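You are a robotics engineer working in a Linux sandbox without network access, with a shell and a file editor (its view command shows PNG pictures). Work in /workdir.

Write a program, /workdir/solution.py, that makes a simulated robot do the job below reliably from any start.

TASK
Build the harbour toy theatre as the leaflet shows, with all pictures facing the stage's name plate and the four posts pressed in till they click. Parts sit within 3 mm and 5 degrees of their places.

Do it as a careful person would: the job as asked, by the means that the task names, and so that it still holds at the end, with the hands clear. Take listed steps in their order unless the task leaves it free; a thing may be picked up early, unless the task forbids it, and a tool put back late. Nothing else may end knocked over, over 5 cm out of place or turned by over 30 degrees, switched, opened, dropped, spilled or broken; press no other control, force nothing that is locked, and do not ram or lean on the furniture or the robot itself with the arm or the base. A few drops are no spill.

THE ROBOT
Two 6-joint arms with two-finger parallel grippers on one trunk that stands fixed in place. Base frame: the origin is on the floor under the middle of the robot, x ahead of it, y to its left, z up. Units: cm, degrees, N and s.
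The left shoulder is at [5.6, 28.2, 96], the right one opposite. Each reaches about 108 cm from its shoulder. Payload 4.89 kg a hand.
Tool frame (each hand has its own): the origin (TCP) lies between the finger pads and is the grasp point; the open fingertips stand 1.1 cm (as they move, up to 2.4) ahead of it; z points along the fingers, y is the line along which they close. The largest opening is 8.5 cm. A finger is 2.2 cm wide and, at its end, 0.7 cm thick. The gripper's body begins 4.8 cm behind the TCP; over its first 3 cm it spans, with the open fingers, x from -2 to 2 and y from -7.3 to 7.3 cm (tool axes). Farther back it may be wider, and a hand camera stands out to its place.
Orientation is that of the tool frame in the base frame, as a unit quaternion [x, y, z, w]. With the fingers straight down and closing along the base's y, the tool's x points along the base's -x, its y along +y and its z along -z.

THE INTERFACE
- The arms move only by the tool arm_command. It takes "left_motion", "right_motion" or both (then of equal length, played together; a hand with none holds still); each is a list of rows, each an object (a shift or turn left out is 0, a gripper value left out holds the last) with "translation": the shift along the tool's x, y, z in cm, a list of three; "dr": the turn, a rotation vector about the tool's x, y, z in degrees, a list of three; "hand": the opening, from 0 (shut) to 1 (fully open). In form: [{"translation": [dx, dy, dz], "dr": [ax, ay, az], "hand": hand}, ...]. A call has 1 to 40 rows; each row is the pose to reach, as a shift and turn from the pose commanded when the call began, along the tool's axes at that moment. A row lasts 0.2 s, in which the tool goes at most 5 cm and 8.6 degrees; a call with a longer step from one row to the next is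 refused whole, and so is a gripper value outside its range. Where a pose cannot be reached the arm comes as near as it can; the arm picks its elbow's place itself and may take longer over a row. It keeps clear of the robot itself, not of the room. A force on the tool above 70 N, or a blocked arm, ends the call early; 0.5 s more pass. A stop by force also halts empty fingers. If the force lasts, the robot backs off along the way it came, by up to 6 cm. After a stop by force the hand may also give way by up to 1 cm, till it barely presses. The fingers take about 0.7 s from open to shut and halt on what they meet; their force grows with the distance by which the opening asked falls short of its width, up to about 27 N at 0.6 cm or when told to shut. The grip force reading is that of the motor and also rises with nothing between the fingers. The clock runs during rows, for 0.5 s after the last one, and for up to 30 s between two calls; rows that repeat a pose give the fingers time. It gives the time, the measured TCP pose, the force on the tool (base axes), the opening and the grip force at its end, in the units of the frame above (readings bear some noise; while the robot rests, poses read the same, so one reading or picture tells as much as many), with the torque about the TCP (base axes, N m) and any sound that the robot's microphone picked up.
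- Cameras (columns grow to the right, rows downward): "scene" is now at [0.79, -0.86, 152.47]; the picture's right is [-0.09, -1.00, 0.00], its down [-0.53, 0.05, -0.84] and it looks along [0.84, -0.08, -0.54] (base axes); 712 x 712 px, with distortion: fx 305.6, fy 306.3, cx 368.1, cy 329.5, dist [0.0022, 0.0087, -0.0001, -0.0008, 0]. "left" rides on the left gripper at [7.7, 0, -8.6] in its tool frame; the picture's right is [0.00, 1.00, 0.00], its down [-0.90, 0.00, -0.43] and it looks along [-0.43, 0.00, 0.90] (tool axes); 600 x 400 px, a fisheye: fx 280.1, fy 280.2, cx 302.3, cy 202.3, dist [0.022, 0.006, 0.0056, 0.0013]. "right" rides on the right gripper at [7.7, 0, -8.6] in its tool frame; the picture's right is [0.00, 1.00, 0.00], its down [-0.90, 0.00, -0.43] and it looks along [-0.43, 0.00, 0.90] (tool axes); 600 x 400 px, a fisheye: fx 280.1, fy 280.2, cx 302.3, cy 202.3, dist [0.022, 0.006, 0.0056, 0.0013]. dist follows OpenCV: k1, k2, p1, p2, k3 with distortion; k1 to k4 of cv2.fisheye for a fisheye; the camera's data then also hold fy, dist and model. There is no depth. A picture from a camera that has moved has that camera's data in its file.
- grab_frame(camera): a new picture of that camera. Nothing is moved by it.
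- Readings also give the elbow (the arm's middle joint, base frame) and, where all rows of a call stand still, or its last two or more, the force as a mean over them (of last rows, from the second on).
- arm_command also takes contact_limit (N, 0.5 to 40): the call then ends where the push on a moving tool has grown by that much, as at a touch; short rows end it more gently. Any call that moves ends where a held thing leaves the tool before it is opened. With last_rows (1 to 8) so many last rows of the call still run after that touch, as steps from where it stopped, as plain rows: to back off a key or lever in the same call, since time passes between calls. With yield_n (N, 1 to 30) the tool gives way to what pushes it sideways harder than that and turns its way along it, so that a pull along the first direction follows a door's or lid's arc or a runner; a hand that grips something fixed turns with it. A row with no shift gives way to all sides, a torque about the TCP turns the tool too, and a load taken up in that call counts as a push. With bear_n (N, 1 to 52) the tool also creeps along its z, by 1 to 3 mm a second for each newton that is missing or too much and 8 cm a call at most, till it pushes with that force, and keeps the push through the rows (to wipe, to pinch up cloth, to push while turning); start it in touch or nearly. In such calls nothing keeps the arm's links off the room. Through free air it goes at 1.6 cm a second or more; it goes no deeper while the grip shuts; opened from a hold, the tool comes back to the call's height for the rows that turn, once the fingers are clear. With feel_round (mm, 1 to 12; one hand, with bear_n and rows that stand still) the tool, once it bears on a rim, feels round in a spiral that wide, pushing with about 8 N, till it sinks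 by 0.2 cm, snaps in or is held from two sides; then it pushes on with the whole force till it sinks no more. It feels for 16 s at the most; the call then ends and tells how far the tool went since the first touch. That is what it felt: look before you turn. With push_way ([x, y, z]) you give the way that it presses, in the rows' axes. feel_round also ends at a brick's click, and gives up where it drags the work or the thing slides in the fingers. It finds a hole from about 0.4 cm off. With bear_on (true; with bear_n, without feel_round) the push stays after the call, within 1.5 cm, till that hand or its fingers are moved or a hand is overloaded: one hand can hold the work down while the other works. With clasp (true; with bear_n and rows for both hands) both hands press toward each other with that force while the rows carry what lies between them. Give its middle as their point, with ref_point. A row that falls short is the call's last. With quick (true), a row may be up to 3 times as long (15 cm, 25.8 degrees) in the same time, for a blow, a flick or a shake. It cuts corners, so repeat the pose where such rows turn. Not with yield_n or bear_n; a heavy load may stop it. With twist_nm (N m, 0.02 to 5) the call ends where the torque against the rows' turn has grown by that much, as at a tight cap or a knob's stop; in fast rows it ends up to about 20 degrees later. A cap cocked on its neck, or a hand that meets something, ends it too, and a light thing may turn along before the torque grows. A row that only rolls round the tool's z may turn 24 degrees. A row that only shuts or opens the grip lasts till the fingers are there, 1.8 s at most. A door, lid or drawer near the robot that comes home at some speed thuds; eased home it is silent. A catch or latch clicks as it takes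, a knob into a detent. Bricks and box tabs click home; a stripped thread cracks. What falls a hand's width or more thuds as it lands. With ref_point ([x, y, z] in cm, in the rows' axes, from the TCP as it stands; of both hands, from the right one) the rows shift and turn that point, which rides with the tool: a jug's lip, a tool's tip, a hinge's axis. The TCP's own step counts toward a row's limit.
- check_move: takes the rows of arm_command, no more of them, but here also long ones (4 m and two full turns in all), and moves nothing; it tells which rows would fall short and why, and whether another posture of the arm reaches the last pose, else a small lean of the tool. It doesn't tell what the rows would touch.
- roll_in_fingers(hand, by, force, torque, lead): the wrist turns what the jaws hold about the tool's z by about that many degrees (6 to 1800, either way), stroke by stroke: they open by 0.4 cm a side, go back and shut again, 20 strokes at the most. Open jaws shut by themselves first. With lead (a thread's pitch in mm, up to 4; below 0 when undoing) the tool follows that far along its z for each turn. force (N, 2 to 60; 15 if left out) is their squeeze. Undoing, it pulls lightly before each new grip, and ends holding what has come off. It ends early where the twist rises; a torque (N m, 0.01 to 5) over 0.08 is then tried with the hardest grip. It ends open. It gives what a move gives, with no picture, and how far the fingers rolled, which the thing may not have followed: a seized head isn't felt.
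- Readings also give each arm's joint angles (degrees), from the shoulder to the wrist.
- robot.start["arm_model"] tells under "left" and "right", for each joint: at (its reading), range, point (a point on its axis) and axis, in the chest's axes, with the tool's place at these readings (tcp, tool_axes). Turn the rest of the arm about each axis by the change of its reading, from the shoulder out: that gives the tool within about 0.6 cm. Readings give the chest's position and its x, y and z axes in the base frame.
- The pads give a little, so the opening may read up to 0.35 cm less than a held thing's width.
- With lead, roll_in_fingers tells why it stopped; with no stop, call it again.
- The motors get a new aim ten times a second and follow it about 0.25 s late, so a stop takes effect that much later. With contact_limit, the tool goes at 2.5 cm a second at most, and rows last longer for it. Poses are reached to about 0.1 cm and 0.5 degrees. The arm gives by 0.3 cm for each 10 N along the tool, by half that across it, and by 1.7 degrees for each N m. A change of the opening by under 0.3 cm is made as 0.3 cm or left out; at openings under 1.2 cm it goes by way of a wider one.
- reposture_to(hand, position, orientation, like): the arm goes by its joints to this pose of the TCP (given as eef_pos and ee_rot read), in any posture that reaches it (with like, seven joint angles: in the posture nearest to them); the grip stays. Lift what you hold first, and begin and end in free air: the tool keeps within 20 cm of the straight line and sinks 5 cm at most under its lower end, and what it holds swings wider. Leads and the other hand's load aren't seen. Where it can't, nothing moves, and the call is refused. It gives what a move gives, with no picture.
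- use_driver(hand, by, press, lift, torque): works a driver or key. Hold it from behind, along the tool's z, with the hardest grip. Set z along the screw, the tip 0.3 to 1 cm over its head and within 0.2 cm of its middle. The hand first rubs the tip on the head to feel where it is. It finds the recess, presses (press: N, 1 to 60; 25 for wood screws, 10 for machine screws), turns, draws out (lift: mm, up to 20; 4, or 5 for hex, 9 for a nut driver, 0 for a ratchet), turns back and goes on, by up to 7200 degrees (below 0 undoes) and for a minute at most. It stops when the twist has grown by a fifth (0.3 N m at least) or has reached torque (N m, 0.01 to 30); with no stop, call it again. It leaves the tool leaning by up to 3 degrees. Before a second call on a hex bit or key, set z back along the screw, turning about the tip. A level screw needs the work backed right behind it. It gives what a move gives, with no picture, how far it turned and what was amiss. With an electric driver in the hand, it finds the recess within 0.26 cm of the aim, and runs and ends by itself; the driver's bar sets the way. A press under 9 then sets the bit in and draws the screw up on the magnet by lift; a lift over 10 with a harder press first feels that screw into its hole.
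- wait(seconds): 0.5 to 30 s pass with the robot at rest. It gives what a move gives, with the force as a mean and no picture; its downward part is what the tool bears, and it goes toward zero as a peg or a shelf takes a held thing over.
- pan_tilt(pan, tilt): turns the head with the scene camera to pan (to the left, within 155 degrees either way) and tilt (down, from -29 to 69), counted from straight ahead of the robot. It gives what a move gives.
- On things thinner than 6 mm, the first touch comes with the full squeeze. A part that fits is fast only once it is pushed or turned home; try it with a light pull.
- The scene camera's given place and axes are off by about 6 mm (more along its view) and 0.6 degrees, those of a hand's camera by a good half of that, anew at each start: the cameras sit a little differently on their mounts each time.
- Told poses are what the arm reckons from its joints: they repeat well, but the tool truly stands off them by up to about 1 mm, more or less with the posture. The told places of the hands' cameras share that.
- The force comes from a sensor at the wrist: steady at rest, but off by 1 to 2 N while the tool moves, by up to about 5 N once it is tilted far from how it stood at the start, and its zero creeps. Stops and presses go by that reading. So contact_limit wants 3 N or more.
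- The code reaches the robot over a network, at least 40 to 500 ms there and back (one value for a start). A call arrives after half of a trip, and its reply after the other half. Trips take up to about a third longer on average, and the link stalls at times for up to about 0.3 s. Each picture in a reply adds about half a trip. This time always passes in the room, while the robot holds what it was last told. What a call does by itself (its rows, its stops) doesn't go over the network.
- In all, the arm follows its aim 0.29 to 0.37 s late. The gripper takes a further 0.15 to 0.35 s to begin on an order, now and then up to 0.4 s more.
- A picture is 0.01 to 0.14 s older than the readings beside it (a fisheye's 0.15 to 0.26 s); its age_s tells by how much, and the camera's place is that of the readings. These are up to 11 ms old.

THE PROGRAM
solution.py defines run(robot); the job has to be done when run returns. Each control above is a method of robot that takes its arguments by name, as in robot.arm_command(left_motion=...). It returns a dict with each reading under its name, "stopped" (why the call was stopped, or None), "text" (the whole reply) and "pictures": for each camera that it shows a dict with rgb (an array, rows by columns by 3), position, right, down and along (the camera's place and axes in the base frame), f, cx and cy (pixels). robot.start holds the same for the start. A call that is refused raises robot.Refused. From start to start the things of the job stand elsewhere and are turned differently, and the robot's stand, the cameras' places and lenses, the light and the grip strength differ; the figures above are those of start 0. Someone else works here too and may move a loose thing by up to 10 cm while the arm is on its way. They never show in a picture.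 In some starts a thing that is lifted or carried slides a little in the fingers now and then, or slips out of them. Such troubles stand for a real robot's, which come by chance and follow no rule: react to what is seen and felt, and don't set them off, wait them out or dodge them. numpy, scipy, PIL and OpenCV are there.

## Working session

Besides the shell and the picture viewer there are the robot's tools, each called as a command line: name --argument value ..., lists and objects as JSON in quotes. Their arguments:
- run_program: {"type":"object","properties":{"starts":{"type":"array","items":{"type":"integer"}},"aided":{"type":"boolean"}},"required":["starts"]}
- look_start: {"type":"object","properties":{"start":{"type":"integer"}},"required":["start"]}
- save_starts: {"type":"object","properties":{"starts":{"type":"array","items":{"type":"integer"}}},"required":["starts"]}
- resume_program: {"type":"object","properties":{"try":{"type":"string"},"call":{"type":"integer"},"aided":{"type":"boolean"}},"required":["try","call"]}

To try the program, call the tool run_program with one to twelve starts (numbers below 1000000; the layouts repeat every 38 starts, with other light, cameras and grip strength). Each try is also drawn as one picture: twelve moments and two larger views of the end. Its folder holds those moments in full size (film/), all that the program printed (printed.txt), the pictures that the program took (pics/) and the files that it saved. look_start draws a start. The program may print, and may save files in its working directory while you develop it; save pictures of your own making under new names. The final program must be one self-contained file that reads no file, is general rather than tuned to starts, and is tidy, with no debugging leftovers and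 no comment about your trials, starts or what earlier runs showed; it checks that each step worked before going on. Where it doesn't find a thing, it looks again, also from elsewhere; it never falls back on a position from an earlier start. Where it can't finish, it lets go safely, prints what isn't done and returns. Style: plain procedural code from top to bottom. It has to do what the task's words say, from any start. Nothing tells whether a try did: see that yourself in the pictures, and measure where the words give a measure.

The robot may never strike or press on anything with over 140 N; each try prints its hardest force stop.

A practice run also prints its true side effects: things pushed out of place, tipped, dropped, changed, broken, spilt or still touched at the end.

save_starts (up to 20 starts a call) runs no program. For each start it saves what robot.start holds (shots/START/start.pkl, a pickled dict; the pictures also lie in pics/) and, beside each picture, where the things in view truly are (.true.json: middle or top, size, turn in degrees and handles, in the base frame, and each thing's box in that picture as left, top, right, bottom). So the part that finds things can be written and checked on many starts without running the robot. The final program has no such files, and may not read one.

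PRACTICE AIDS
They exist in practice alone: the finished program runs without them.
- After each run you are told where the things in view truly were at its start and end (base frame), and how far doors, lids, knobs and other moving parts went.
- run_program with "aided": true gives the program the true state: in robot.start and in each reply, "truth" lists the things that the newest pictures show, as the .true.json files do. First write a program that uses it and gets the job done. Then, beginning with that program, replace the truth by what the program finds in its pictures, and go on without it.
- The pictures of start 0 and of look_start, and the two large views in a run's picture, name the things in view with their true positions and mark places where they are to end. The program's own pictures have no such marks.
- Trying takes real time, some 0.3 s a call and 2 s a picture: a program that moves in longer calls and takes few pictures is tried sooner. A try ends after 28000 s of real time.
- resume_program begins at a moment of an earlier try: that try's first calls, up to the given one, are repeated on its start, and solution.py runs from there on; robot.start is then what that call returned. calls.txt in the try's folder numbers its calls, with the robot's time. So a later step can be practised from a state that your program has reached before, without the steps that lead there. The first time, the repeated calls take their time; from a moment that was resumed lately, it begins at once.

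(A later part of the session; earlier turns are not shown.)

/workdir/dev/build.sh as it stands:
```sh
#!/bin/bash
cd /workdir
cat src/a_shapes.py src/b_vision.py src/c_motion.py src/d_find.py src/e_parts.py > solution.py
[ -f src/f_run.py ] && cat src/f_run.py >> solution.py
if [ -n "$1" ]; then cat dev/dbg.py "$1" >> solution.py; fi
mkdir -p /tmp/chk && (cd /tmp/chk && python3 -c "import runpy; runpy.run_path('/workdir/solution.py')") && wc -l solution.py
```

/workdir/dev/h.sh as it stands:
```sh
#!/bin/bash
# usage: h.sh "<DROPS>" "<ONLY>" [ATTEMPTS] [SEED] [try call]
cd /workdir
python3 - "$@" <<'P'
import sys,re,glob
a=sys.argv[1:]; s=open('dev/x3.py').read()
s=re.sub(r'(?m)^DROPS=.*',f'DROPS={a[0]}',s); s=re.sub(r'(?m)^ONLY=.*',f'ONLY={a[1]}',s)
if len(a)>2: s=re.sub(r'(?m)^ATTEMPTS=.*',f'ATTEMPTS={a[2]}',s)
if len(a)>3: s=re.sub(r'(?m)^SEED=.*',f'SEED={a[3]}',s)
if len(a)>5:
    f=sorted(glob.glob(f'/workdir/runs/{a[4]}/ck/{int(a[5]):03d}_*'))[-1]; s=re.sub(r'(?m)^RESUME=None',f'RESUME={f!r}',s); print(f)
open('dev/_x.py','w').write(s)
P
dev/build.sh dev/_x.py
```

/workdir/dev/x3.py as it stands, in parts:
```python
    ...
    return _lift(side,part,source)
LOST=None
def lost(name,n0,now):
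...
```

```bash
cd /workdir && cat src/b_vision.py
```

```text
# ---------------------------------------------------------------- vision

scene = []
lenses = {name: np.zeros(10) for name in ("scene", "left", "right")}


def add_thing(name, faces, where, on=None, **more):
    thing = {"name": name, **shape(faces), "pose": where, "on": on, **more}
    scene.append(thing)
    return thing


def load_of(thing):
    return [other for other in scene if other["on"] is thing]


def put(thing, where):
    """Notes a thing's new pose; what rides on it goes along."""
    for other in load_of(thing):
        put(other, where @ np.linalg.solve(thing["pose"], other["pose"]))
    thing["pose"] = where


def surface(thing):
    """Points all over a thing, in its own axes."""
    return np.r_[thing["points"], thing["skin"][:, :3]]


def middle_of(thing):
    """The middle of a thing's surface, in its own axes."""
    return np.average(thing["skin"][:, :3], 0, np.linalg.norm(thing["skin"][:, 3:6], axis=1))


def heights(things):
    return np.concatenate([carried(thing["pose"], thing["points"])[:, 2] for thing in things])


def distance_moved(thing, first, second):
    """The longest way that a point of a thing goes between two poses."""
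    return np.linalg.norm(carried(first, thing["points"]) - carried(second, thing["points"]), axis=1).max()


def make_view(name, picture, grippers):
    told = np.eye(4)
    told[:3, :3] = Rotation.from_matrix(np.array([picture[k] for k in ("right", "down", "along")]).T).as_matrix()
    told[:3, 3] = picture["position"]
    return {"name": name, "told": told, "drift": np.zeros(6), "picture": picture, "grippers": grippers,
            "image": picture["rgb"].astype(np.float32)}


def camera_of(view):
    """The camera's pose, focal lengths, centre and radial terms, with the calibration applied."""
    picture, lens = view["picture"], lenses[view["name"]]
    terms = np.array(picture["dist"], float)[:4 if picture["model"] == "fisheye" else 2]
    terms[0] += lens[9] / 100
    return (view["told"] @ offsets(lens[:6] + view["drift"]), np.array([picture["f"], picture["fy"]]) * (1 + lens[6] / 100),
            np.array([picture["cx"], picture["cy"]]) + lens[7:9], np.r_[terms[::-1], 1])


def project(view, points):
    frame, focal, centre, terms = camera_of(view)
    local = (points - frame[:3, 3]) @ frame[:3, :3]
    aside = np.hypot(local[..., 0], local[..., 1]) + 1e-9
    if view["picture"]["model"] == "fisheye":
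        radius = np.arctan2(aside, local[..., 2])
    else:
        radius = aside / np.maximum(local[..., 2], aside / 10)
    return local[..., :2] * (radius * np.polyval(terms, radius ** 2) / aside)[..., None] * focal + centre


def rays(view, pixels):
    frame, focal, centre, terms = camera_of(view)
    plain = (pixels - centre) / focal
    radius = bent = np.linalg.norm(plain, axis=1)
    for _ in range(8):
        radius = bent / np.polyval(terms, radius ** 2)
    angle = radius if view["picture"]["model"] == "fisheye" else np.arctan(radius)
    return frame[:3, 3], np.c_[unit(plain) * np.sin(angle)[:, None], np.cos(angle)] @ frame[:3, :3].T


def in_picture(view, pixels, margin=6):
    size = np.array(view["image"].shape[1::-1])
    inside = ((pixels > margin) & (pixels < size - margin)).all(-1)
    return inside & (np.linalg.norm(pixels - size / 2, axis=-1) < size[0] / 2 - margin)


def cast(view, pixels):
    """The distance and colour that the model of the scene shows at these pixels."""
    eye, directions = rays(view, pixels)
    distance = (eye[2] - TABLE_Z) / np.maximum(-directions[:, 2], 0.01)
    colours = np.tile(np.array(GREY, float), (len(pixels), 1))
    for thing in view.get("only", scene) + view["grippers"]:
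        origin = (eye - thing["pose"][:3, 3]) @ thing["pose"][:3, :3]
        local = directions @ thing["pose"][:3, :3]
        box = np.array([thing["points"].min(0) - 0.3, thing["points"].max(0) + 0.3])
        bounds = (box - origin)[:, None] / (local + 1e-12)
        index = np.flatnonzero(bounds.min(0).max(1).clip(0) < bounds.max(0).min(1))
        local = local[index].T
        for basis, height, outline, colour in thing["faces"] if len(index) else ():
            start = basis @ origin
            if start[2] <= height:
                continue
            way = basis @ local
            length = (height - start[2]) / np.minimum(way[2], -1e-9)
            u, v = start[:2, None] + length * way[:2]
            (left, low), (right, high) = outline.min(0), outline.max(0)
            near = np.flatnonzero((u > left) & (u < right) & (v > low) & (v < high) & (length < distance[index]))
            if len(near):
                hit = near[inside(outline, u[near], v[near])]
                distance[index[hit]], colours[index[hit]] = length[hit], colour
    return distance, colours


def edge_normals(view, points, spans):
    pixels = project(view, points)
    along = (project(view, points + 0.02 * spans) - pixels) / 0.02
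    return pixels, unit(along[:, ::-1] * (-1, 1)), np.linalg.norm(along, axis=1)


def both_sides(view, pixels, normals, gap):
    distance, colours = cast(view, np.r_[pixels - gap * normals, pixels + gap * normals])
    return distance.reshape(2, -1), colours.reshape(2, -1, 3)


def relit(colours, seen):
    """The model's colours, each made as bright as the picture is where it should show."""
    lit = colours.copy()
    for colour in np.unique(colours[np.isfinite(colours[..., 0])], axis=0):
        same = (colours == colour).all(2)
        lit[same] *= np.median(seen[same].sum(1)) / colour.sum()
    return lit


def visible_edges(view, group):
    """Samples of a group's edges that should show: points and spans in its first thing's axes, colour steps, weights."""
    points = np.concatenate([carried(thing["pose"], thing["points"]) for thing in group])
    spans = np.concatenate([thing["spans"] @ thing["pose"][:3, :3].T for thing in group])
    pixels, normals, lengths = edge_normals(view, points, spans)
    keep = np.flatnonzero(in_picture(view, pixels) & (lengths > 0.3))
    distance, colours = both_sides(view, pixels[keep], normals[keep], 0.05)
    unhidden = distance.min(0) > np.linalg.norm(points[keep] - camera_of(view)[0][:3, 3], axis=1) - 0.3
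    keep = keep[unhidden & (np.abs(colours[1] - colours[0]).sum(1) > 1)]
    colours = both_sides(view, pixels[keep], normals[keep], 1.3)[1]
    if view.get("relit") and len(keep):
        colours = relit(colours, sample(view["image"], pixels[keep] + np.multiply.outer((-2, 2), normals[keep])))
    steps = colours[1] - colours[0]
    strong = np.linalg.norm(steps, axis=1) > 30
    keep, frame = keep[strong], group[0]["pose"]
    return (carried(np.linalg.inv(frame), points[keep]), spans[keep] @ frame[:3, :3], steps[strong],
            np.minimum(lengths[keep] / 4, 1))


def sample(image, pixels):
    pixels = pixels.astype(np.float32)
    return cv2.remap(image, pixels[..., 0], pixels[..., 1], cv2.INTER_CUBIC, borderMode=cv2.BORDER_REPLICATE)


def match_edges(view, pixels, normals, steps, reach):
    """How far along its normal each expected colour step lies in the picture, and how clearly it shows (0 to 1)."""
    shifts = np.arange(-reach - 2, reach + 2.01, 0.5)
    lines = pixels[:, None] + shifts[:, None] * normals[:, None]
    profile = sum(sample(view["image"], lines + k * normals[:, None, ::-1] * (1, -1)) for k in (-1, 0, 1)) / 3
    change = profile[:, 2:] - profile[:, :-2]
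    change = (change[:, :-2] + 2 * change[:, 1:-1] + change[:, 2:]) / 4
    slope = np.einsum("nsc,nc->ns", change, unit(steps))
    before, middle, after, shifts = slope[:, :-2], slope[:, 1:-1], slope[:, 2:], shifts[3:-3]
    clear = np.clip(middle / (0.25 * np.linalg.norm(steps, axis=1))[:, None], 0, 1.5)
    clear *= (middle >= before) & (middle > after)
    clear *= (middle / (np.linalg.norm(change[:, 1:-1], axis=2) + 1e-6)) ** 2
    best = np.arange(len(pixels)), (clear * np.exp(-(shifts / reach) ** 2)).argmax(1)
    fine = 0.25 * (before[best] - after[best]) / np.minimum(before[best] - 2 * middle[best] + after[best], -1e-6)
    return shifts[best[1]] + fine.clip(-0.5, 0.5), np.clip(2 * clear[best] - 0.3, 0, 1)


def edge_equations(view, frame, edges, reach):
    """Misses in pixels, their weights, and their slopes by the thing's pose, the camera's pose and the lens."""
    local, spans, steps, weights = edges
    points = carried(frame, local)
    pixels, normals, _ = edge_normals(view, points, spans @ frame[:3, :3].T)
    misses, clear = match_edges(view, pixels, normals, steps, reach)
    slope = np.stack([((project(view, points + 1e-3 * axis) - pixels) * normals).sum(1) / 1e-3 for axis in np.eye(3)], 1)

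    def by_pose(matrix):
        return np.c_[slope @ matrix[:3, :3], np.radians(np.cross(points - matrix[:3, 3], slope)) @ matrix[:3, :3]]

    camera, focal, centre, _ = camera_of(view)
    outward = ((pixels - centre) * normals).sum(1) / 100
    by_lens = np.c_[outward, normals, outward * (((pixels - centre) / focal) ** 2).sum(1)]
    return misses, weights * clear, by_pose(frame), -by_pose(camera), by_lens


def align(views, groups, spreads, drifts=None, lens_spread=0.0, reaches=(6, 4, 2.5, 2)):
    """Moves each group till its edges lie on those in the views, and tells for each what share of them does.

    The spreads say how far each group's pose, each view's pose and the first camera's calibration may be off.
    """
    spread = np.r_[np.ravel(spreads), np.ravel(drifts or [np.zeros(6)] * len(views)), lens_spread * np.ones(10)]
    total, first_view = np.zeros(len(spread)), 6 * len(groups)
    for turn, reach in enumerate(reaches):
        if turn % 2 == 0:
            edges = [[visible_edges(view, group) for group in groups] for view in views]
        blocks, found, expected = [(np.zeros((1, len(spread))), [0], [0])], np.zeros(len(groups)), np.zeros(len(groups))
        for (v, view), (g, group) in itertools.product(enumerate(views), enumerate(groups)):
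            if len(edges[v][g][0]):
                misses, weights, by_thing, by_camera, by_lens = edge_equations(view, group[0]["pose"], edges[v][g], reach)
                slopes = np.zeros((len(misses), len(spread)))
                slopes[:, 6 * g:][:, :6], slopes[:, first_view + 6 * v:][:, :6] = by_thing, by_camera
                slopes[:, -10:] = np.c_[by_camera, by_lens]
                blocks.append((slopes * spread, misses, weights))
                found[g] += weights[np.abs(misses) < 1.0].sum()
                expected[g] += edges[v][g][3].sum()
        slopes, misses, weights = (np.concatenate(column) for column in zip(*blocks))
        step = np.zeros(len(spread))
        for tolerance in reach * np.geomspace(0.7, 0.25, 8):
            weighted = slopes.T * weights / (1 + ((misses - slopes @ step) / tolerance) ** 2)
            step = np.linalg.solve(weighted @ slopes + np.eye(len(spread)), weighted @ misses - total)
        total += step
        step = step * spread
        for g, group in enumerate(groups):
            put(group[0], group[0]["pose"] @ offsets(step[6 * g:][:6]))
        for v, view in enumerate(views):
            view["drift"] = view["drift"] + step[first_view + 6 * v:][:6]
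        lenses[views[0]["name"]] += step[-10:]
    return found / (expected + 10)


def tones(colours):
    """Colours as brightness and two hues, on a scale on which exposure and colour cast only add a constant."""
    mix = np.array([[0.25, 0.25, 0.25], [0.8, -0.8, 0.0], [0.4, 0.4, -0.8]], np.float32)
    return np.log(np.maximum(colours, 0) + 20) @ mix.T


def colour_dots(view, group, gap):
    """Points on both sides of a group's edges, gap cm from them, in its first thing's axes, with their tones."""
    frame = group[0]["pose"]
    local, spans, _, weights = visible_edges(view, group)
    chosen = np.flatnonzero(np.diff(np.floor(np.r_[0, np.cumsum(weights)] * 120 / max(weights.sum(), 1))))
    points = carried(frame, local[chosen])
    pixels, normals, _ = edge_normals(view, points, spans[chosen] @ frame[:3, :3].T)
    camera, focal = camera_of(view)[:2]
    away = np.linalg.norm(points - camera[:3, 3], axis=1)
    pixels = np.concatenate([pixels + (side * gap * focal[0] / away)[:, None] * normals for side in (-1, -0.4, 0.4, 1)])
    (eye, directions), (distance, colours), away = rays(view, pixels), cast(view, pixels), np.tile(away, 4)
    dots = eye + directions * np.where(np.abs(distance - away) < 4, distance, away)[:, None]
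    known = np.isfinite(colours[:, 0])
    return carried(np.linalg.inv(frame), dots[known]), tones(colours[known])


def likeness(view, image, dots, expected, poses):
    """The correlation between the dots' tones and the picture's, for each of many poses."""
    scores = []
    for some in np.array_split(poses, len(poses) // 1000 + 1):
        pixels = project(view, dots @ some[:, :3, :3].transpose(0, 2, 1) + some[:, None, :3, 3])
        seen = sample(image, pixels)
        seen = (seen - seen.mean(1, keepdims=True)) * in_picture(view, pixels)[..., None]
        scores.append(unit(seen.reshape(len(some), -1)) @ unit((expected - expected.mean(0)).ravel()))
    return np.concatenate(scores)


def search(views, group, span, step):
    """Puts a group where, within a span around its pose, it looks most like the views, and tells how alike they are."""
    start, span = group[0]["pose"], np.array(span, float)
    size = np.linalg.norm(group[0]["points"].std(0))
    steps = np.r_[[step] * 3, [np.degrees(step / size / 1.5)] * 3] * (span > 0)
    counts = np.ceil(span / np.maximum(steps, 1e-9)).astype(int)
    grid = np.array(list(itertools.product(*(range(-n, n + 1) for n in counts)))) * steps
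    around = np.array(list(itertools.product(*((-1, 0, 1) if n else (0,) for n in counts))))
    templates = [(view, *colour_dots(view, group, max(1.2 * step, 0.5))) for view in views]
    templates = [template for template in templates if len(template[1]) > 20]
    if not templates:
        return 0.0
    for _ in range(4):
        scores = 0
        for view, dots, expected in templates:
            camera, focal = camera_of(view)[:2]
            blur = 0.3 * steps[:3].max() * focal[0] / np.linalg.norm(start[:3, 3] - camera[:3, 3])
            image = cv2.GaussianBlur(tones(view["image"]), (0, 0), max(blur, 0.6))
            scores = scores + likeness(view, image, dots, expected, start @ offsets(grid)) / len(templates)
        best = grid[np.argsort(-scores)[:12]]
        steps = steps / 2
        grid = np.unique((best[:, None] + around * steps).reshape(-1, 6).round(6), axis=0)
    put(group[0], start @ offsets(best[0]))
    return scores.max()


def resemblance(views, group):
    return search(views, group, np.zeros(6), 0.4)


def changes(before, after, part):
    """Half-size maps of how likely each of a part's colours has come to a pixel, and of the known scene's distance."""
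    images = [cv2.GaussianBlur(view["image"], (0, 0), 1.0) for view in (before, after)]
    pixels = np.indices(np.array(images[1].shape[:2]) // 2)[::-1].transpose(1, 2, 0) * 2 + 0.5
    flat = pixels.reshape(-1, 2)
    (eye, directions), (distance, colours) = rays(after, flat), cast(after, flat)
    vacated = cast({**after, "grippers": after["grippers"] + [{**part, "pose": part["origin"]}]}, flat)[0] < distance
    vacated, around = vacated.reshape(pixels.shape[:2]), np.ones((3, 3), np.uint8)
    points = (eye + distance[:, None] * directions).reshape(*pixels.shape[:2], 3)
    table = ((colours == GREY).all(1).reshape(vacated.shape) & (np.abs(points[..., :2] - (75, 0)) < (25, 50)).all(2))
    old, new = sample(images[0], project(before, points)), sample(images[1], pixels)
    old, new = (tones(image * GREY / np.median(image[table], axis=0)) for image in (old, new))
    change = (new - np.clip(new, (old + cv2.erode(old, around)) / 2, (old + cv2.dilate(old, around)) / 2)) / (0.06, 0.03, 0.03)
    change[..., 0] = np.maximum(change[..., 0], -change[..., 0] / 4)
    changed = 1 - np.exp(-(change ** 2).sum(2) / 2)
    changed = np.select([vacated, cv2.dilate(np.uint8(vacated), around) > 0], [0.85 - 0.35 * changed, 0.3 + 0.3 * changed], changed)
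    maps = []
    for colour in part["colours"]:
        misfits = [(((new - tones(colour * gain)) / (0.2, 0.1, 0.1)) ** 2).sum(2) for gain in np.geomspace(0.3, 3, 9)]
        maps.append(2 * changed - 1.6 + 0.6 * np.exp(-np.min(misfits, axis=0) / 4))
    usable = in_picture(after, flat) & np.isfinite(colours[:, 0])
    return {"view": after, "maps": np.array(maps), "distance": (distance * usable).reshape(changed.shape)}


def change_at(change, points):
    """Where points fall in the maps of a change, whether they are in sight, and the way to the camera."""
    column, row = (project(change["view"], points) / 2 + 0.25).astype(int).T
    place = row.T.clip(0, change["distance"].shape[0] - 1), column.T.clip(0, change["distance"].shape[1] - 1)
    way = camera_of(change["view"])[0][:3, 3] - points
    away = np.linalg.norm(way, axis=-1)
    return place, away < change["distance"][place] + 0.5, way / away[..., None]


def overlap(pair, part, poses, every=1):
    """How well the part covers what has changed, for each of many poses."""
    areas = np.linalg.norm(part["skin"][:, 3:6], axis=1)
    skin = part["skin"][np.searchsorted(np.cumsum(areas), (np.arange(0, 300, every) + 0.5) * areas.sum() / 300)]
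    tint = (skin[:, None, 6:] == part["colours"]).all(2).argmax(1)
    turns = poses[:, :3, :3].transpose(0, 2, 1)
    points, normals = skin[:, :3] @ turns + poses[:, None, :3, 3], unit(skin[:, 3:6]) @ turns
    total = -0.5 * (TABLE_Z - 0.2 - points[..., 2].min(1)).clip(0)
    for change in pair:
        place, in_sight, way = change_at(change, points)
        total = total + (change["maps"][(tint, *place)] * in_sight * (normals * way).sum(2).clip(0)).mean(1)
    return total


def likely_poses(pair, part):
    """Poses in which a part best covers what has changed, the best first."""
    random, middle = np.random.default_rng(0), pose(*-middle_of(part))
    spots = carried(middle, part["skin"][:, :3])

    def scores(poses, every):
        return overlap(pair, part, poses @ middle, every)

    def climb(poses, sizes):
        for size in sizes:
            steps = random.normal(size=(len(poses) * 40, 6)) * (random.random((len(poses) * 40, 6)) < 0.5)
            steps[::40] = 0
            tried = np.repeat(poses, 40, 0) @ offsets(steps * size * (1, 1, 1, 9, 9, 9))
            rated = scores(tried, 3 if size > 0.5 else 1).reshape(-1, 40)
            poses = tried[rated.argmax(1) + 40 * np.arange(len(poses))]
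        return poses, rated.max(1)

    def distinct(poses, rated, count, gap):
        order, kept = np.argsort(-rated), []
        marks = (spots[::len(spots) // 12] @ poses[:, :3, :3].transpose(0, 2, 1) + poses[:, None, :3, 3])[order]
        while len(kept) < count and len(order):
            kept.append(poses[order[0]])
            far = np.linalg.norm(marks - marks[0], axis=2).mean(1) > gap
            order, marks = order[far], marks[far]
        return np.array(kept)

    anchors = np.c_[random.uniform((44, -55), (105, 45), (600000, 2)), TABLE_Z + 0.3 + 22 * random.random(600000) ** 3]
    support = 0
    for change in pair:
        place, in_sight, _ = change_at(change, anchors)
        support = support + cv2.GaussianBlur(change["maps"].max(0), (0, 0), 0.8)[place] * in_sight
    anchors = anchors[random.choice(np.argsort(-support)[:600], 24000)]
    poses = offsets(np.c_[anchors, np.zeros((len(anchors), 2)), random.uniform(0, 360, len(anchors))])
    resting = Rotation.create_group("O")[random.integers(24, size=len(poses) // 2)]
    poses[:, :3, :3] = poses[:, :3, :3] @ np.r_[resting.as_matrix(), Rotation.random(len(poses) // 2, random).as_matrix()]
    poses[:, :3, 3] -= np.einsum("nij,nj->ni", poses[:, :3, :3], random.choice(spots, len(poses)))
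    rated = np.concatenate([scores(some, 3) for some in np.array_split(poses, 12)])
    poses = distinct(*climb(distinct(poses, rated, 48, 3.0), np.geomspace(2.5, 0.55, 14)), 6, 3.0)
    poses, rated = climb((poses[:, None] @ FLIPS).reshape(-1, 4, 4), np.geomspace(1.5, 0.1, 20))
    return distinct(poses, rated, 8, 0.8) @ middle
```

```bash
cd /workdir && cat src/d_find.py; cat dev/dbg.py
```

```text
# ---------------------------------------------------------------- finding things

ON_TABLE = (1.0, 1.0, 0.15, 0.15, 0.15, 3.0)
FALLEN = (1.0, 1.0, 1.0, 8.0, 8.0, 8.0)
OTHER_ARM = (0.15, 0.15, 0.15, 0.1, 0.1, 0.1)
LENS_SPREAD = np.array([0.35, 0.35, 0.35, 0.35, 0.35, 0.35, 0.6, 1.5, 1.5, 1.0])
CALIBRATION_WAYS = ((-85, 0, 0, 10), (-85, -20, 0, 25), (-60, 25, 0, 5), (0, 0, 30, 15), (0, 25, 0, 15),
                    (0, 0, -30, 15), (60, 25, 0, 5), (85, -20, 0, 25), (85, 0, 0, 10))

FLATS = {
    "low wave": (wave_faces(wavy(3.85, 0.55, 1.45, 5.6), (22, 100, 90), (0.35, 1.15, 1.95), (60, 120, 108)), (-4.2, 2.6)),
    "sailing boat": (boat_faces(), (-2.6, 8.4)),
    "high wave": (wave_faces(wavy(5.55, 0.6, 0.75, 7.0, 0.085), (25, 50, 125), (0.4, 1.2, 2.0, 2.8), (60, 80, 140)), (3.5, 2.6)),
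    "harbour houses": (houses_faces(), (2.0, 5.8)),
    "lighthouse hill": (lighthouse_faces(), (-5.7, 11.3)),
    "night sky": (flat_faces([(-8.5, 15.6), (8.5, 15.6)], (42, 33, 80), [(disc(4.25, 13.2, 1.3), (185, 165, 70))]), (0, 11.2)),
}
PACKING = ["high wave", "low wave", "harbour houses", "sailing boat", "lighthouse hill", "night sky"]


def named(name):
    return next(thing for thing in scene if thing["name"] == name)


def with_load(thing):
    return [thing] + load_of(thing)


def usual_hand(part):
    return "left" if part["kind"] == "flat" else "right"


def nearer_hand(point):
    return "left" if point[1] > 0 else "right"


def upright(where, z):
    return pose(*where[:2, 3], z, bearing(where[:, 0]))


def refit(views, group, spread, span, step, drifts=None):
    """Fits a group from its known pose and from a search's best guess; keeps the better fit and rates it (0 to 1)."""
    start, fits = group[0]["pose"], []
    for searching, reaches in ((False, (3, 2.5, 2)), (False, (6, 4, 2.5, 2)), (True, (6, 4, 2.5, 2))):
        copies = [dict(view) for view in views]
        put(group[0], start)
        if searching:
            search(copies, group, span, step)
        share = align(copies, [group], [spread], drifts, reaches=reaches)[0]
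        fits.append(((share + resemblance(copies, group)) / 2 - 0.01 * len(fits), group[0]["pose"], copies))
    rating, best, copies = max(fits, key=lambda fit: fit[0])
    put(group[0], best)
    views[:] = copies
    return rating


def add_part(name, kind, faces, where, on, pinch, width):
    """Enters a part; it is held from above, with the fingertips at the pinch point."""
    grip = raised(fingers_down(pinch, 0), fingertips(width))
    add_thing(name, faces, on["pose"] @ where, on, kind=kind, usual=grip, thickness=width, base=on, views=[])


def lay_out_kit():
    """Enters the kit's things in the scene, at first guesses of their places."""
    add_thing("stage", stage_faces(), pose(82, -2, TABLE_Z + STAGE_HEIGHT), z=TABLE_Z + STAGE_HEIGHT)
    holder = add_thing("holder", holder_faces(), pose(86, 25, TABLE_Z, -90), z=TABLE_Z)
    for place, name in enumerate(PACKING):
        faces, (x, z) = FLATS[name]
        add_part(name, "flat", faces, pose(0, 3.5 * (place - 2.5), 0.6), holder, (x, 0, z), 0.4)
    tray = add_thing("tray", tray_faces(), pose(86, -33, TABLE_Z, -90), z=TABLE_Z)
    for n in range(4):
        add_part(f"post {n + 1}", "post", post_faces(), pose(6 * n - 9, -10, 0.4), tray, (0, 0, 11.9), 1.6)
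    for n in range(2):
        add_part(f"rail {n + 1}", "bar", bar_faces(15, HOLE_Y, NAVY), pose(4 * n - 2, 5 * n - 4.6, 0.4), tray, (0, 0, 0), 2.0)
    add_part("plain beam", "bar", bar_faces(25, HOLE_X, WOOD), pose(0, 5.4, 0.4), tray, (0, 0, 0), 2.0)
    add_part("sunburst beam", "bar", sunburst_faces(), pose(0, 10.4, 0.4), tray, (0, -0.65, 1.3), 0.4)


def viewpoint(side, point, distance, yaw=0.0, lean=0.0, roll=0.0, ahead=12.0):
    """A clear pose within reach from which a hand's camera sees a point, leaning and standing off more if need be."""
    yaw, z = yaw + bearing(from_shoulder(side, point)), clear_z()
    for more, farther in itertools.product(range(0, 40, 2), range(20)):
        tool = aimed(point, yaw, distance + farther, lean + more, roll, ahead)
        if tool[2, 3] > z and spare_reach(side, tool) > 0.5:
            return tool
    raise Trouble(f"the {side} hand can't look at {point.round()}")


def survey(thing):
    """Finds the stage, holder or tray on the table with the head's camera, trying it alone at several turns."""
    for side in SIDES:
        park(side)
    note(robot.pan_tilt(pan=0, tilt=42))
    view, start, fits = {**look("scene"), "only": with_load(thing)}, thing["pose"], []
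    for yaw in (0, 45, 90, 135) if thing["name"] == "stage" else (-25, 0, 25):
        put(thing, start @ pose(yaw=yaw))
        search([view], view["only"], (26, 26, 0, 0, 0, 22), 2.0)
        fits.append((search([view], view["only"], (2, 2, 0, 0, 0, 8), 1.5), thing["pose"]))
    put(thing, max(fits, key=lambda fit: fit[0])[1])


def sight(views, base, drifts=None):
    """Finds the stage, holder or tray anew, in case it was moved; tells whether it showed well."""
    known = base["pose"]
    put(base, upright(known, base["z"]))
    group = [base] if base["name"] == "stage" else with_load(base)
    if refit(views, group, ON_TABLE, (12, 12, 0, 0, 0, 25), 1.2, drifts) > 0.4:
        return True
    put(base, known)
    return False


def overlook(side, base):
    """Looks down on the stage, holder or tray; where it doesn't show, from other places and after a new survey."""
    for number, (yaw, distance) in enumerate(((0, 32), (40, 40), (0, 36), (-40, 40))):
        if number == 2:
            survey(base)
        travel(side, viewpoint(side, base["pose"][:3, 3], distance, yaw, 8), 8.5)
        view = look(side)
        if sight([view], base):
            return view
    raise Trouble(f"the {base['name']} isn't to be found")


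def spot_part(view, part):
    """Finds what a part stands in, and the part, in a view from above; tells whether they showed well."""
    if part["on"] is not None and not sight([view], part["on"]):
        return False
    known, relit_view = part["pose"], {**view, "relit": True}
    if part["on"] is None:
        seen = refit(part["views"] + [relit_view], [part], np.array(FALLEN) / 4, (1, 1, 1, 0, 0, 0), 0.5) > 0.4
        settle(part)
    elif part["kind"] == "bar":
        seen = refit([relit_view], [part], (1, 1, 0.05, 0.1, 0.1, 3), (10, 3.5, 0, 0, 0, 25), 0.7) > 0.42
    else:
        seen = True
        if part["kind"] == "post":
            align([view], [[part]], [(0.1, 0.05, 0.03, 0.7, 0.7, 0.2)], reaches=(4, 2.5, 2))
    if not seen:
        put(part, known)
    return seen


def look_over(part):
    """Views of the whole way from a part's holder or tray to the stage, from a hand above it and from the head."""
    side = usual_hand(part)
    if "lookout" not in part:
        part["lookout"] = viewpoint(side, (part["base"]["pose"] + named("stage")["pose"])[:3, 3] / 2, 42, ahead=20)
    park(OTHER[side])
    travel(side, part["lookout"], 8.5)
    return [look(side), look("scene")]


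def look_round(point):
    """Three close views of a point from different sides, with the nearer hand."""
    side = nearer_hand(point)
    park(OTHER[side])
    views = []
    for lean, roll in ((5, -25), (28, 0), (5, 25)):
        travel(side, viewpoint(side, point, 28, 0, lean, roll, 5), 8.5)
        views.append({**look(side), "relit": True})
    return views


def guess_poses(part, after):
    """What has changed since before the part was taken, and the poses that could explain it."""
    scene[:] = [thing for thing in scene if thing is not part]
    pair = [changes(*views, part) for views in zip(part["before"], after)]
    scene.append(part)
    return pair, likely_poses(pair, part)


def best_fit(part, pair, guesses):
    """Fits the part to its close views from each guess and then turned over; keeps the best fit and rates it."""
    def fit_from(guess):
        put(part, guess)
        rating = refit(part["views"], [part], FALLEN, (3, 3, 2, 0, 0, 0), 0.7)
        return rating + overlap(pair, part, part["pose"][None])[0], part["pose"]

    fits, middle = [fit_from(guess) for guess in [part["origin"], *guesses]], pose(*middle_of(part))
    fits += [fit_from(turned) for turned in max(fits, key=lambda fit: fit[0])[1] @ middle @ FLIPS @ np.linalg.inv(middle)]
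    rating, best = max(fits, key=lambda fit: fit[0])
    put(part, best)
    return rating


def obstacles(part, radius=30.0):
    """Points on the other things near a part."""
    points = np.concatenate([carried(thing["pose"], surface(thing)) for thing in scene if thing is not part])
    return points[np.linalg.norm(points[:, :2] - carried(part["pose"], middle_of(part))[:2], axis=1) < radius]


def settle(part):
    """Chooses among a found part's like poses, and takes the measuring error out if it rests level."""
    where, middle = part["pose"], pose(*middle_of(part))
    if part["kind"] == "post":
        where = where @ pose(yaw=bearing(-where[1] if where[2, 2] > 0.9 else where[2]))
    elif part["thickness"] == 2.0 and where[2, 2] < 0:
        where = where @ pose(z=BAR_HEIGHT, roll=180)
    up = where[2, :3]
    square = np.eye(3)[np.abs(up).argmax()] * np.sign(up)
    levelled = where @ middle @ offsets(np.r_[0, 0, 0, np.degrees(np.cross(square, up))]) @ np.linalg.inv(middle)
    put(part, levelled if distance_moved(part, where, levelled) < 0.4 else where)
    own, others = carried(part["pose"], surface(part)), obstacles(part)
    lowest = own[:, 2].min()
    beneath = (KDTree(own[:, :2]).query(others[:, :2])[0] < 0.4) & (others[:, 2] < lowest + 0.35)
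    sunk = others[beneath, 2].max(initial=TABLE_Z) - lowest
    if sunk > -0.3:
        put(part, raised(part["pose"], sunk))


def find_again(part):
    """Finds a fallen or moved part by what has changed on the table, and then looks at it closely."""
    last, origin = part["pose"], part["origin"]
    after = look_over(part)
    for base in (named("stage"), part["base"]):
        sight(after[:1], base)
    pair, guesses = guess_poses(part, after)
    for guess in (guesses[0], last, origin):
        put(part, guess)
        part["views"] = look_round(carried(guess, middle_of(part)))
        if np.linalg.norm((guess - part["base"]["pose"])[:2, 3]) < 20:
            sight(list(part["views"]), part["base"])
        if best_fit(part, pair, guesses) > 0.6:
            settle(part)
            if distance_moved(part, origin, part["pose"]) < 0.7:
                part["on"] = part["base"]
            return
    raise Trouble(f"the {part['name']} isn't to be found")


# ---------------------------------------------------------------- bringing things within reach

def table_edge(view, y):
    """How far ahead the table begins, from where its colour ends in a view."""
    xs = np.arange(55, 30, -0.2)
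    points = np.array([[(x, y + aside, TABLE_Z) for x in xs] for aside in range(-4, 5, 2)])
    strip = np.median(tones(sample(view["image"], project(view, points))), 0)
    return xs[2:-2][np.argmax(np.linalg.norm((strip[4:] - strip[:-4]) * (1, 3, 3), axis=1) > 0.2)]


def footprint(thing):
    """Points round a thing's outline on the table."""
    points = carried(thing["pose"], thing["points"])
    return points[points[:, 2] < points[:, 2].min() + 0.3][::3, :2]


def gap_to(points, thing, shift=(0, 0)):
    """The least distance of points from a thing's outline on the table; below 0 where they lie inside it."""
    local = (points - shift - thing["pose"][:2, 3]) @ thing["pose"][:2, :2]
    beyond = np.abs(local) - thing["points"].max(0)[:2]
    return (np.linalg.norm(beyond.clip(0), axis=-1) + beyond.max(-1).clip(None, 0)).min()


def slide(base, spot, height, goal):
    """Presses the left hand's open fingers on a spot of the stage or holder and slides it till its middle is at the goal."""
    park("right")
    for _ in range(4):
        point = carried(base["pose"], spot)
        point[2] = TABLE_Z + height + fingertips(8.5)
        yaw = bearing(from_shoulder("left", point) if base["name"] == "stage" else base["pose"][:, 1])
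        tool = within_reach("left", raised(fingers_down(point, yaw), 4), 1.5)
        travel("left", tool, 8.5)
        before = base["pose"]
        if sight([look("left")], base) and np.abs(between(before, base["pose"])[:2]).max() < 1.5:
            break
        overlook("left", base)
    glide("left", raised(tool, -6), contact_limit=8)
    touch = tool_of("left")
    shift = np.r_[goal - base["pose"][:2, 3], 0]
    pressed = raised(touch, -0.7)
    count = int(np.linalg.norm(shift) / 1.5) + 2
    command("left", [pressed] + [pose(*shift * (n + 1) / count) @ pressed for n in range(count)])
    put(base, pose(*(tool_of("left") - touch)[:2, 3]) @ base["pose"])
    glide("left", raised(tool_of("left"), 5))
    overlook("left", base)


def work_spot(stage):
    """A place near the robot to which the stage can slide straight, clear of the holder and the tray."""
    holder, tray, outline = named("holder"), named("tray"), footprint(stage)
    spots = []
    for goal in itertools.product(np.arange(57.0, 68), np.arange(-14.0, 11)):
        shift = goal - stage["pose"][:2, 3]
        on_way = min(gap_to(outline + shift * np.linspace(0.15, 1, 10)[:, None, None], thing) for thing in (holder, tray))
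        at_end = min(gap_to(outline + shift, holder, holder_pull()), gap_to(outline + shift, tray))
        spots.append((np.hypot(goal[0] - 64, goal[1] + 3) + 6 * max(1 - on_way, 0) + 4 * max(3 - at_end, 0), goal))
    return np.array(min(spots)[1])


def holder_pull():
    """How far the holder has to come toward the left shoulder for the hand to reach its last flat."""
    holder = named("holder")
    point = carried(holder["pose"], (0, 8.75, 18.5))
    lack = 0.8 - spare_reach("left", fingers_down(point, 0))
    return max(lack, 0) * 1.05 * level(bearing(from_shoulder("left", point)) + 180)[:2]


def pull_holder():
    holder = named("holder")
    for _ in range(3):
        pull = holder_pull()
        if np.linalg.norm(pull) < 0.3:
            return
        slide(holder, (0, -4, 0), 1.9, holder["pose"][:2, 3] + pull + 0.7 * unit(pull))


def return_holder(home):
    holder = named("holder")
    for _ in range(3):
        if np.linalg.norm(home - holder["pose"][:2, 3]) < 1.5:
            return
        slide(holder, (0, 0, 0), 1.9, home)


def fetch_stage():
    stage = named("stage")
    for _ in range(3):
        goal = work_spot(stage)
        away = stage["pose"][:2, 3] - goal
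        if np.linalg.norm(away) < 2.5:
            return
        toward = -unit(np.r_[away, 0]) @ stage["pose"][:3, :3]
        slide(stage, 2.0 * toward, STAGE_HEIGHT, goal)
    raise Trouble("the stage doesn't slide within reach")


def calibrate(side):
    """Fits the hand camera's mount and lens to views of the stage from several ways."""
    stage = named("stage")
    for _ in range(3):
        overlook(side, stage)
        views = []
        for yaw, lean, roll, ahead in CALIBRATION_WAYS:
            tools = [aimed(stage["pose"][:3, 3], yaw - 20 * SIDES[side], away, lean, roll, ahead) for away in range(24, 60)]
            move(side, next(tool for tool in tools if tool[2, 3] > clear_z() - 1))
            views.append(look(side))
        if align(views, [[stage]], [ON_TABLE], None, LENS_SPREAD, (10, 8, 6, 4, 2.5, 2))[0] > 0.8:
            return park(side)
        lenses[side][:] = 0
    raise Trouble(f"the {side} camera doesn't calibrate")


def calibrate_head():
    """Fits the head camera's mount and lens to the things that the hands have measured."""
    stage, view = named("stage"), look("scene")
    known = stage["pose"]
    search([view], [stage], (4, 4, 0, 0, 0, 0), 0.8)
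    lenses["scene"][:3] += (known - stage["pose"])[:3, 3] @ view["told"][:3, :3]
    put(stage, known)
    groups = [with_load(named(name)) for name in ("stage", "holder", "tray")]
    align([view], groups, np.zeros((3, 6)), None, 2 * LENS_SPREAD, (4, 3, 2.5, 2))


def plate_contrast(view, stage):
    """By how much the middle of the stage's front is paler than the bare wood at its ends."""
    def yellowness(xs):
        points = carried(stage["pose"], [(x, -7.5, z) for x in xs for z in (-0.5, -0.65, -0.8)])
        return np.median(tones(sample(view["image"], project(view, points)[None])[0])[:, 2])

    ends, middle = np.arange(6.2, 8.2, 0.2), np.arange(0, 5.3, 0.2)
    return np.mean([yellowness(sign * ends) - yellowness(sign * middle) for sign in (-1, 1)])


def find_name_plate():
    """Looks closely at the stage's near side, and turns its model so that the name plate is in front."""
    stage = named("stage")
    for _ in range(3):
        if stage["pose"][0, 1] < 0:
            put(stage, stage["pose"] @ pose(yaw=180))
        outward = np.clip(wrapped(bearing(-stage["pose"][:, 1]), 180), 115, 245)
        side, expected = "left" if outward < 180 else "right", stage["pose"]
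        tool = fingers_down((0, 0, 0), outward - 180, 22)
        tool[:3, 3] = carried(expected, (0, -7.5, 10.5)) + 13 * level(outward) - tool[:3, :3] @ CAMERA_IN_TOOL
        park(OTHER[side])
        travel(side, tool, 8.5)
        view = look(side)
        if sight([view], stage) and distance_moved(stage, expected, stage["pose"]) < 3:
            if plate_contrast(view, stage) < 0.15:
                put(stage, stage["pose"] @ pose(yaw=180))
            return park(side)
        overlook(side, stage)
    raise Trouble("the name plate isn't to be seen")




# ======================= development wrapper =======================
import pickle as _pk, time as _tm, os as _os, traceback as _tb
np.set_printoptions(suppress=True,precision=2,linewidth=220)
_D={'n':0,'truth':{}}
_os.makedirs('v',exist_ok=True); _os.makedirs('ck',exist_ok=True)
_L=open('log.txt','w')
def L(*a): print(f"[{_D['n']:3d}]",*a,file=_L,flush=True)
def P(*a): L(*a); print(f"[{_D['n']:3d}]",*a)
def _e(M): return np.r_[M[:3,3],Rotation.from_matrix(M[:3,:3]).as_euler('ZYX',degrees=True)]
def _truth(ts):
    if isinstance(ts,dict): ts=ts.get('things',[])
    if not ts: return
    _D['now']=ts
    ts=_D['now']=[t for t in ts if 'tilt' in t]
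    for t in ts:
        old=_D['truth'].setdefault(t['name'],[]); c=np.array(t['centre'])
        d=min([np.linalg.norm(c-np.array(o['centre']))+abs(t['tilt']-o['tilt'])/10 for o in old] or [0])
        inhand=min(np.linalg.norm(c-tool_of(s)[:3,3]) if readings.get(s+'_width',9)<2.2 else 99 for s in SIDES)<11
        if d>1.0 and not inhand and not any(x['on'] is hands[s] and _tn(x) in t['name'] and np.linalg.norm(c-_centre(x))<3 for x in scene for s in SIDES): L('TRUTHMOVE',t['name'],t['centre'],t['yaw'],t['tilt'],'by',round(d,1))
        old.append(t); del old[:-(4 if 'post' in t['name'] else 2 if 'rail' in t['name'] else 1)]
_TN={'post':'post','rail':'rail','plai':'plain','sunb':'sunburst','low ':'low wave','high':'high wave','sail':'sailing','harb':'harbour','ligh':'lighthouse','nigh':'night','stag':'stage','hold':'holder','tray':'tray'}
def _tn(t): return _TN[t['name'][:4]]
def _centre(t): return carried(t['pose'],(t['points'].min(0)+t['points'].max(0))/2)
def _true(t):
    c=[x for x in _D.get('now') or [] if _tn(t) in x['name']]
    return min(c,key=lambda x:np.linalg.norm(_centre(t)-x['centre'])) if c else None
def _held(out):
    o=''
    for s in SIDES:
        for t in scene:
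            if t['on'] is hands[s] and s+'_eef_pos' in out and _true(t):
                T=pose(*out[s+'_eef_pos']); T[:3,:3]=Rotation.from_quat(out[s+'_ee_rot']).as_matrix()
                M=T@np.linalg.solve(tool_of(s),t['pose']); c=carried(M,(t['points'].min(0)+t['points'].max(0))/2)
                o+=f" HELD {((np.array(_true(t)['centre'])-c)@M[:3,:3]).round(1)} tilt {_true(t)['tilt']}"
    return o
class _Rec:
    def __init__(s,r): s.r=r; s.start=r.start; s.Refused=r.Refused
    def __getattr__(s,k):
        def f(**kw):
            _D['n']+=1; out=getattr(s.r,k)(**kw)
            _truth(out.get('truth') or [])
            if k!='grab_frame':
                h='right' if 'right_motion' in kw else 'left'
                extra=[l for l in out['text'].split('\n') if not l.startswith(('left_','right_','time:','chest','head pan','left joints allow','right joints allow','stopped in'))]
                o={a:b for a,b in kw.items() if 'motion' not in a}
                if k!='arm_command' or o or extra or out['stopped'] or _D.get('all'):
                    L(k,h[0],o,out.get(h+'_eef_pos'),'F',out.get(h+'_mean force',out.get(h+'_wrist_force')),'w',out.get(h+'_width'),(out['stopped'] or '')[:75],' | '.join(extra)[:400],_held(out),'t',out.get('time'))
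            return out
        return f
def _state():
    return {'scene':scene,'lenses':lenses,'hands':hands,'readings':{k:v for k,v in readings.items() if k not in('pictures',)},'n':_D['n']}
def checkpoint(tag,extra=None):
    [t.pop('before',0) for t in scene]; [t.update(views=[]) for t in scene if 'views' in t]; _pk.dump({**_state(),'extra':extra},open(f"ck/{_D['n']:03d}_{tag.replace(' ','_')}.pkl",'wb')); L('CHECKPOINT',tag,'time',readings.get('time'),'cpu',round(_tm.process_time()))
def restore(path,the_robot):
    global robot
    lay_out_kit(); M={t['name']:t for t in scene}
    S=_pk.load(open(path,'rb')); scene[:]=S['scene']
    for t in scene: t.update({k:M[t['name']][k] for k in ('faces','points','spans','skin','colours')})
    lenses.update(S['lenses']); hands.update(S['hands']); readings.update(S['readings']); _D['n']=S['n']; robot=_Rec(the_robot)
    return S['extra']
_look=look
def look(name):
    v=_look(name); v['n']=_D['n']
    light=lambda t:{k:(x if k!='on' else (x or {}).get('name','lefthand' if x is hands['left'] else 'righthand' if x else None)) for k,x in t.items() if k not in('faces','points','spans','skin','views','base','before','colours')}
    _pk.dump({'name':name,'picture':v['picture'],'readings':_state()['readings'],'truth':_D.get('now'),'lenses':lenses,'scene':[light(t) for t in scene]},open(f"v/{_D['n']:03d}.pkl",'wb'))
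    return v
def _wrap(name,show):
    f=globals()[name]
    def g(*a,**k):
        r=f(*a,**k); L(name,str(show(r,*a,**k)).replace("array","")); return r
    globals()[name]=g
_search=search
def search(views,group,span,step):
    r=_search(views,group,span,step)
    if np.any(span): L('search',group[0]['name'],round(float(r),2),_e(group[0]['pose']))
    return r
_wrap('align',lambda r,views,groups,*a,**k:([v['n'] for v in views],[(g[0]['name'],_e(g[0]['pose'])) for g in groups],r))

def start_up(r): connect(r); lay_out_kit(); prepare()
def steps():
    stage, tray = named("stage"), named("tray")
    def pull(): named('holder')['home']=named('holder')['pose'][:2,3]; pull_holder()
    def back(): return_holder(named('holder')['home'])
    pull.__name__='pull_holder'; back.__name__='return_holder'
    out = [(install, name, [pose(0, (slot - 2.5) * SLOT_PITCH, -SLOT_DEPTH)]) for slot, name in enumerate(FLATS)]
    out.insert(4, (pull,))
    out += [(back,), (park, "left")]
    holes = sorted(itertools.product((-HOLE_X, HOLE_X), (-HOLE_Y, HOLE_Y)),
                   key=lambda hole: -np.linalg.norm(carried(stage["pose"], (*hole, 0)) - tray["pose"][:3, 3]))
    out += [(install, f"post {n + 1}", [pose(x, y, -PEG_LENGTH, yaw + 180 * (x > 0)) for yaw in (0, 180)])
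            for n, (x, y) in enumerate(holes)]
    out += [(install, f"rail {n + 1}", [pose(x, 0, POST_BODY, yaw) for yaw in (90, -90)]) for n, x in enumerate((-HOLE_X, HOLE_X))]
    out += [(straighten,["night sky", "lighthouse hill", "sailing boat"]),(install, "sunburst beam", [pose(0, -HOLE_Y, POST_BODY + BAR_HEIGHT)]),
            (straighten,["night sky", "lighthouse hill"]),(install, "plain beam", [pose(0, HOLE_Y, POST_BODY + BAR_HEIGHT, yaw) for yaw in (0, 180)])]
    return out + [(let_go,)]
```

```bash
cd /workdir && sed -i "s/^LOST=None/LOST=('night sky',247,273)/" dev/x3.py && dev/h.sh "{}" "[6]" 3 0 028_start85 243 && sed -i "s/^LOST=('night sky',247,273)/LOST=None/" dev/x3.py && grep -n "^LOST" solution.py dev/x3.py
```

```text
/workdir/runs/028_start85/ck/243_6_install.pkl
1961 solution.py
solution.py:1924:LOST=('night sky',247,273)
dev/x3.py:51:LOST=None
```

resume_program --try "028_start85" --call 273 --aided true

```text
start 85: the program ran to its end; ended at 853 s after 48 calls; force stops 0; side effects: none; picture: runs/029_start85/film.png
truly, at the start (base frame, cm): toy theatre stage middle [93.2, -2.1, 75.0], turned -89.0 degrees; low wave flat middle [80.6, 26.6, 76.8], turned -83.0 degrees; sailing boat flat middle [87.6, 27.5, 80.5], turned -83.0 degrees; high wave flat middle [77.1, 26.2, 78.0], turned -83.0 degrees; harbour houses flat middle [84.1, 27.1, 79.9], turned -83.0 degrees; lighthouse hill flat middle [91.0, 28.0, 81.7], turned -83.0 degrees; night sky flat middle [94.5, 28.4, 82.4], turned -83.0 degrees; blue side rail middle [81.3, -28.2, 74.8], turned -77.0 degrees; blue side rail middle [86.9, -35.5, 74.8], turned -89.0 degrees; plain back beam middle [91.9, -33.5, 74.8], turned -90.0 degrees; sunburst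 front beam middle [96.9, -33.5, 76.6], turned -90.0 degrees; red theatre post middle [76.5, -24.5, 83.7], turned -90.0 degrees; red theatre post middle [76.5, -30.5, 83.7], turned -90.0 degrees; red theatre post middle [76.5, -36.5, 83.7], turned -90.0 degrees; red theatre post middle [76.5, -42.5, 83.7], turned -90.0 degrees; scenery holder middle [85.8, 27.3, 74.9], turned -83.0 degrees
truly, at the end (base frame, cm): toy theatre stage middle [64.7, -3.4, 75.0], turned -90.0 degrees; low wave flat middle [59.5, -3.4, 77.0], turned -90.0 degrees; sailing boat flat middle [61.6, -3.4, 80.7], turned -90.0 degrees; high wave flat middle [63.7, -3.4, 78.2], turned -90.0 degrees; harbour houses flat middle [65.8, -3.3, 80.1], turned -90.0 degrees; lighthouse hill flat middle [68.2, -3.4, 81.9], turned -90.0 degrees; night sky flat middle [47.8, 26.1, 74.2], turned -122.0 degrees; blue side rail middle [81.3, -28.2, 74.8], turned -77.0 degrees; blue side rail middle [86.9, -35.5, 74.8], turned -89.0 degrees; plain back beam middle [91.9, -33.5, 74.8], turned -90.0 degrees; sunburst front beam middle [96.9, -33.5, 76.6], turned -90.0 degrees; red theatre post middle [76.5, -24.5, 83.7], turned -90.0 degrees; red theatre post middle [76.5, -30.5, 83.7], turned -90.0 degrees; red theatre post middle [76.5, -36.5, 83.7], turned -90.0 degrees; red theatre post middle [76.5, -42.5, 83.7], turned -90.0 degrees
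night sky: lost.
night sky: the right arm fell short of [36. 16. 74.]:
night sky: the right arm fell short of [36. 16. 74.]:
[317] GAVE UP the night sky can't be set in its place
[321] DONE
```

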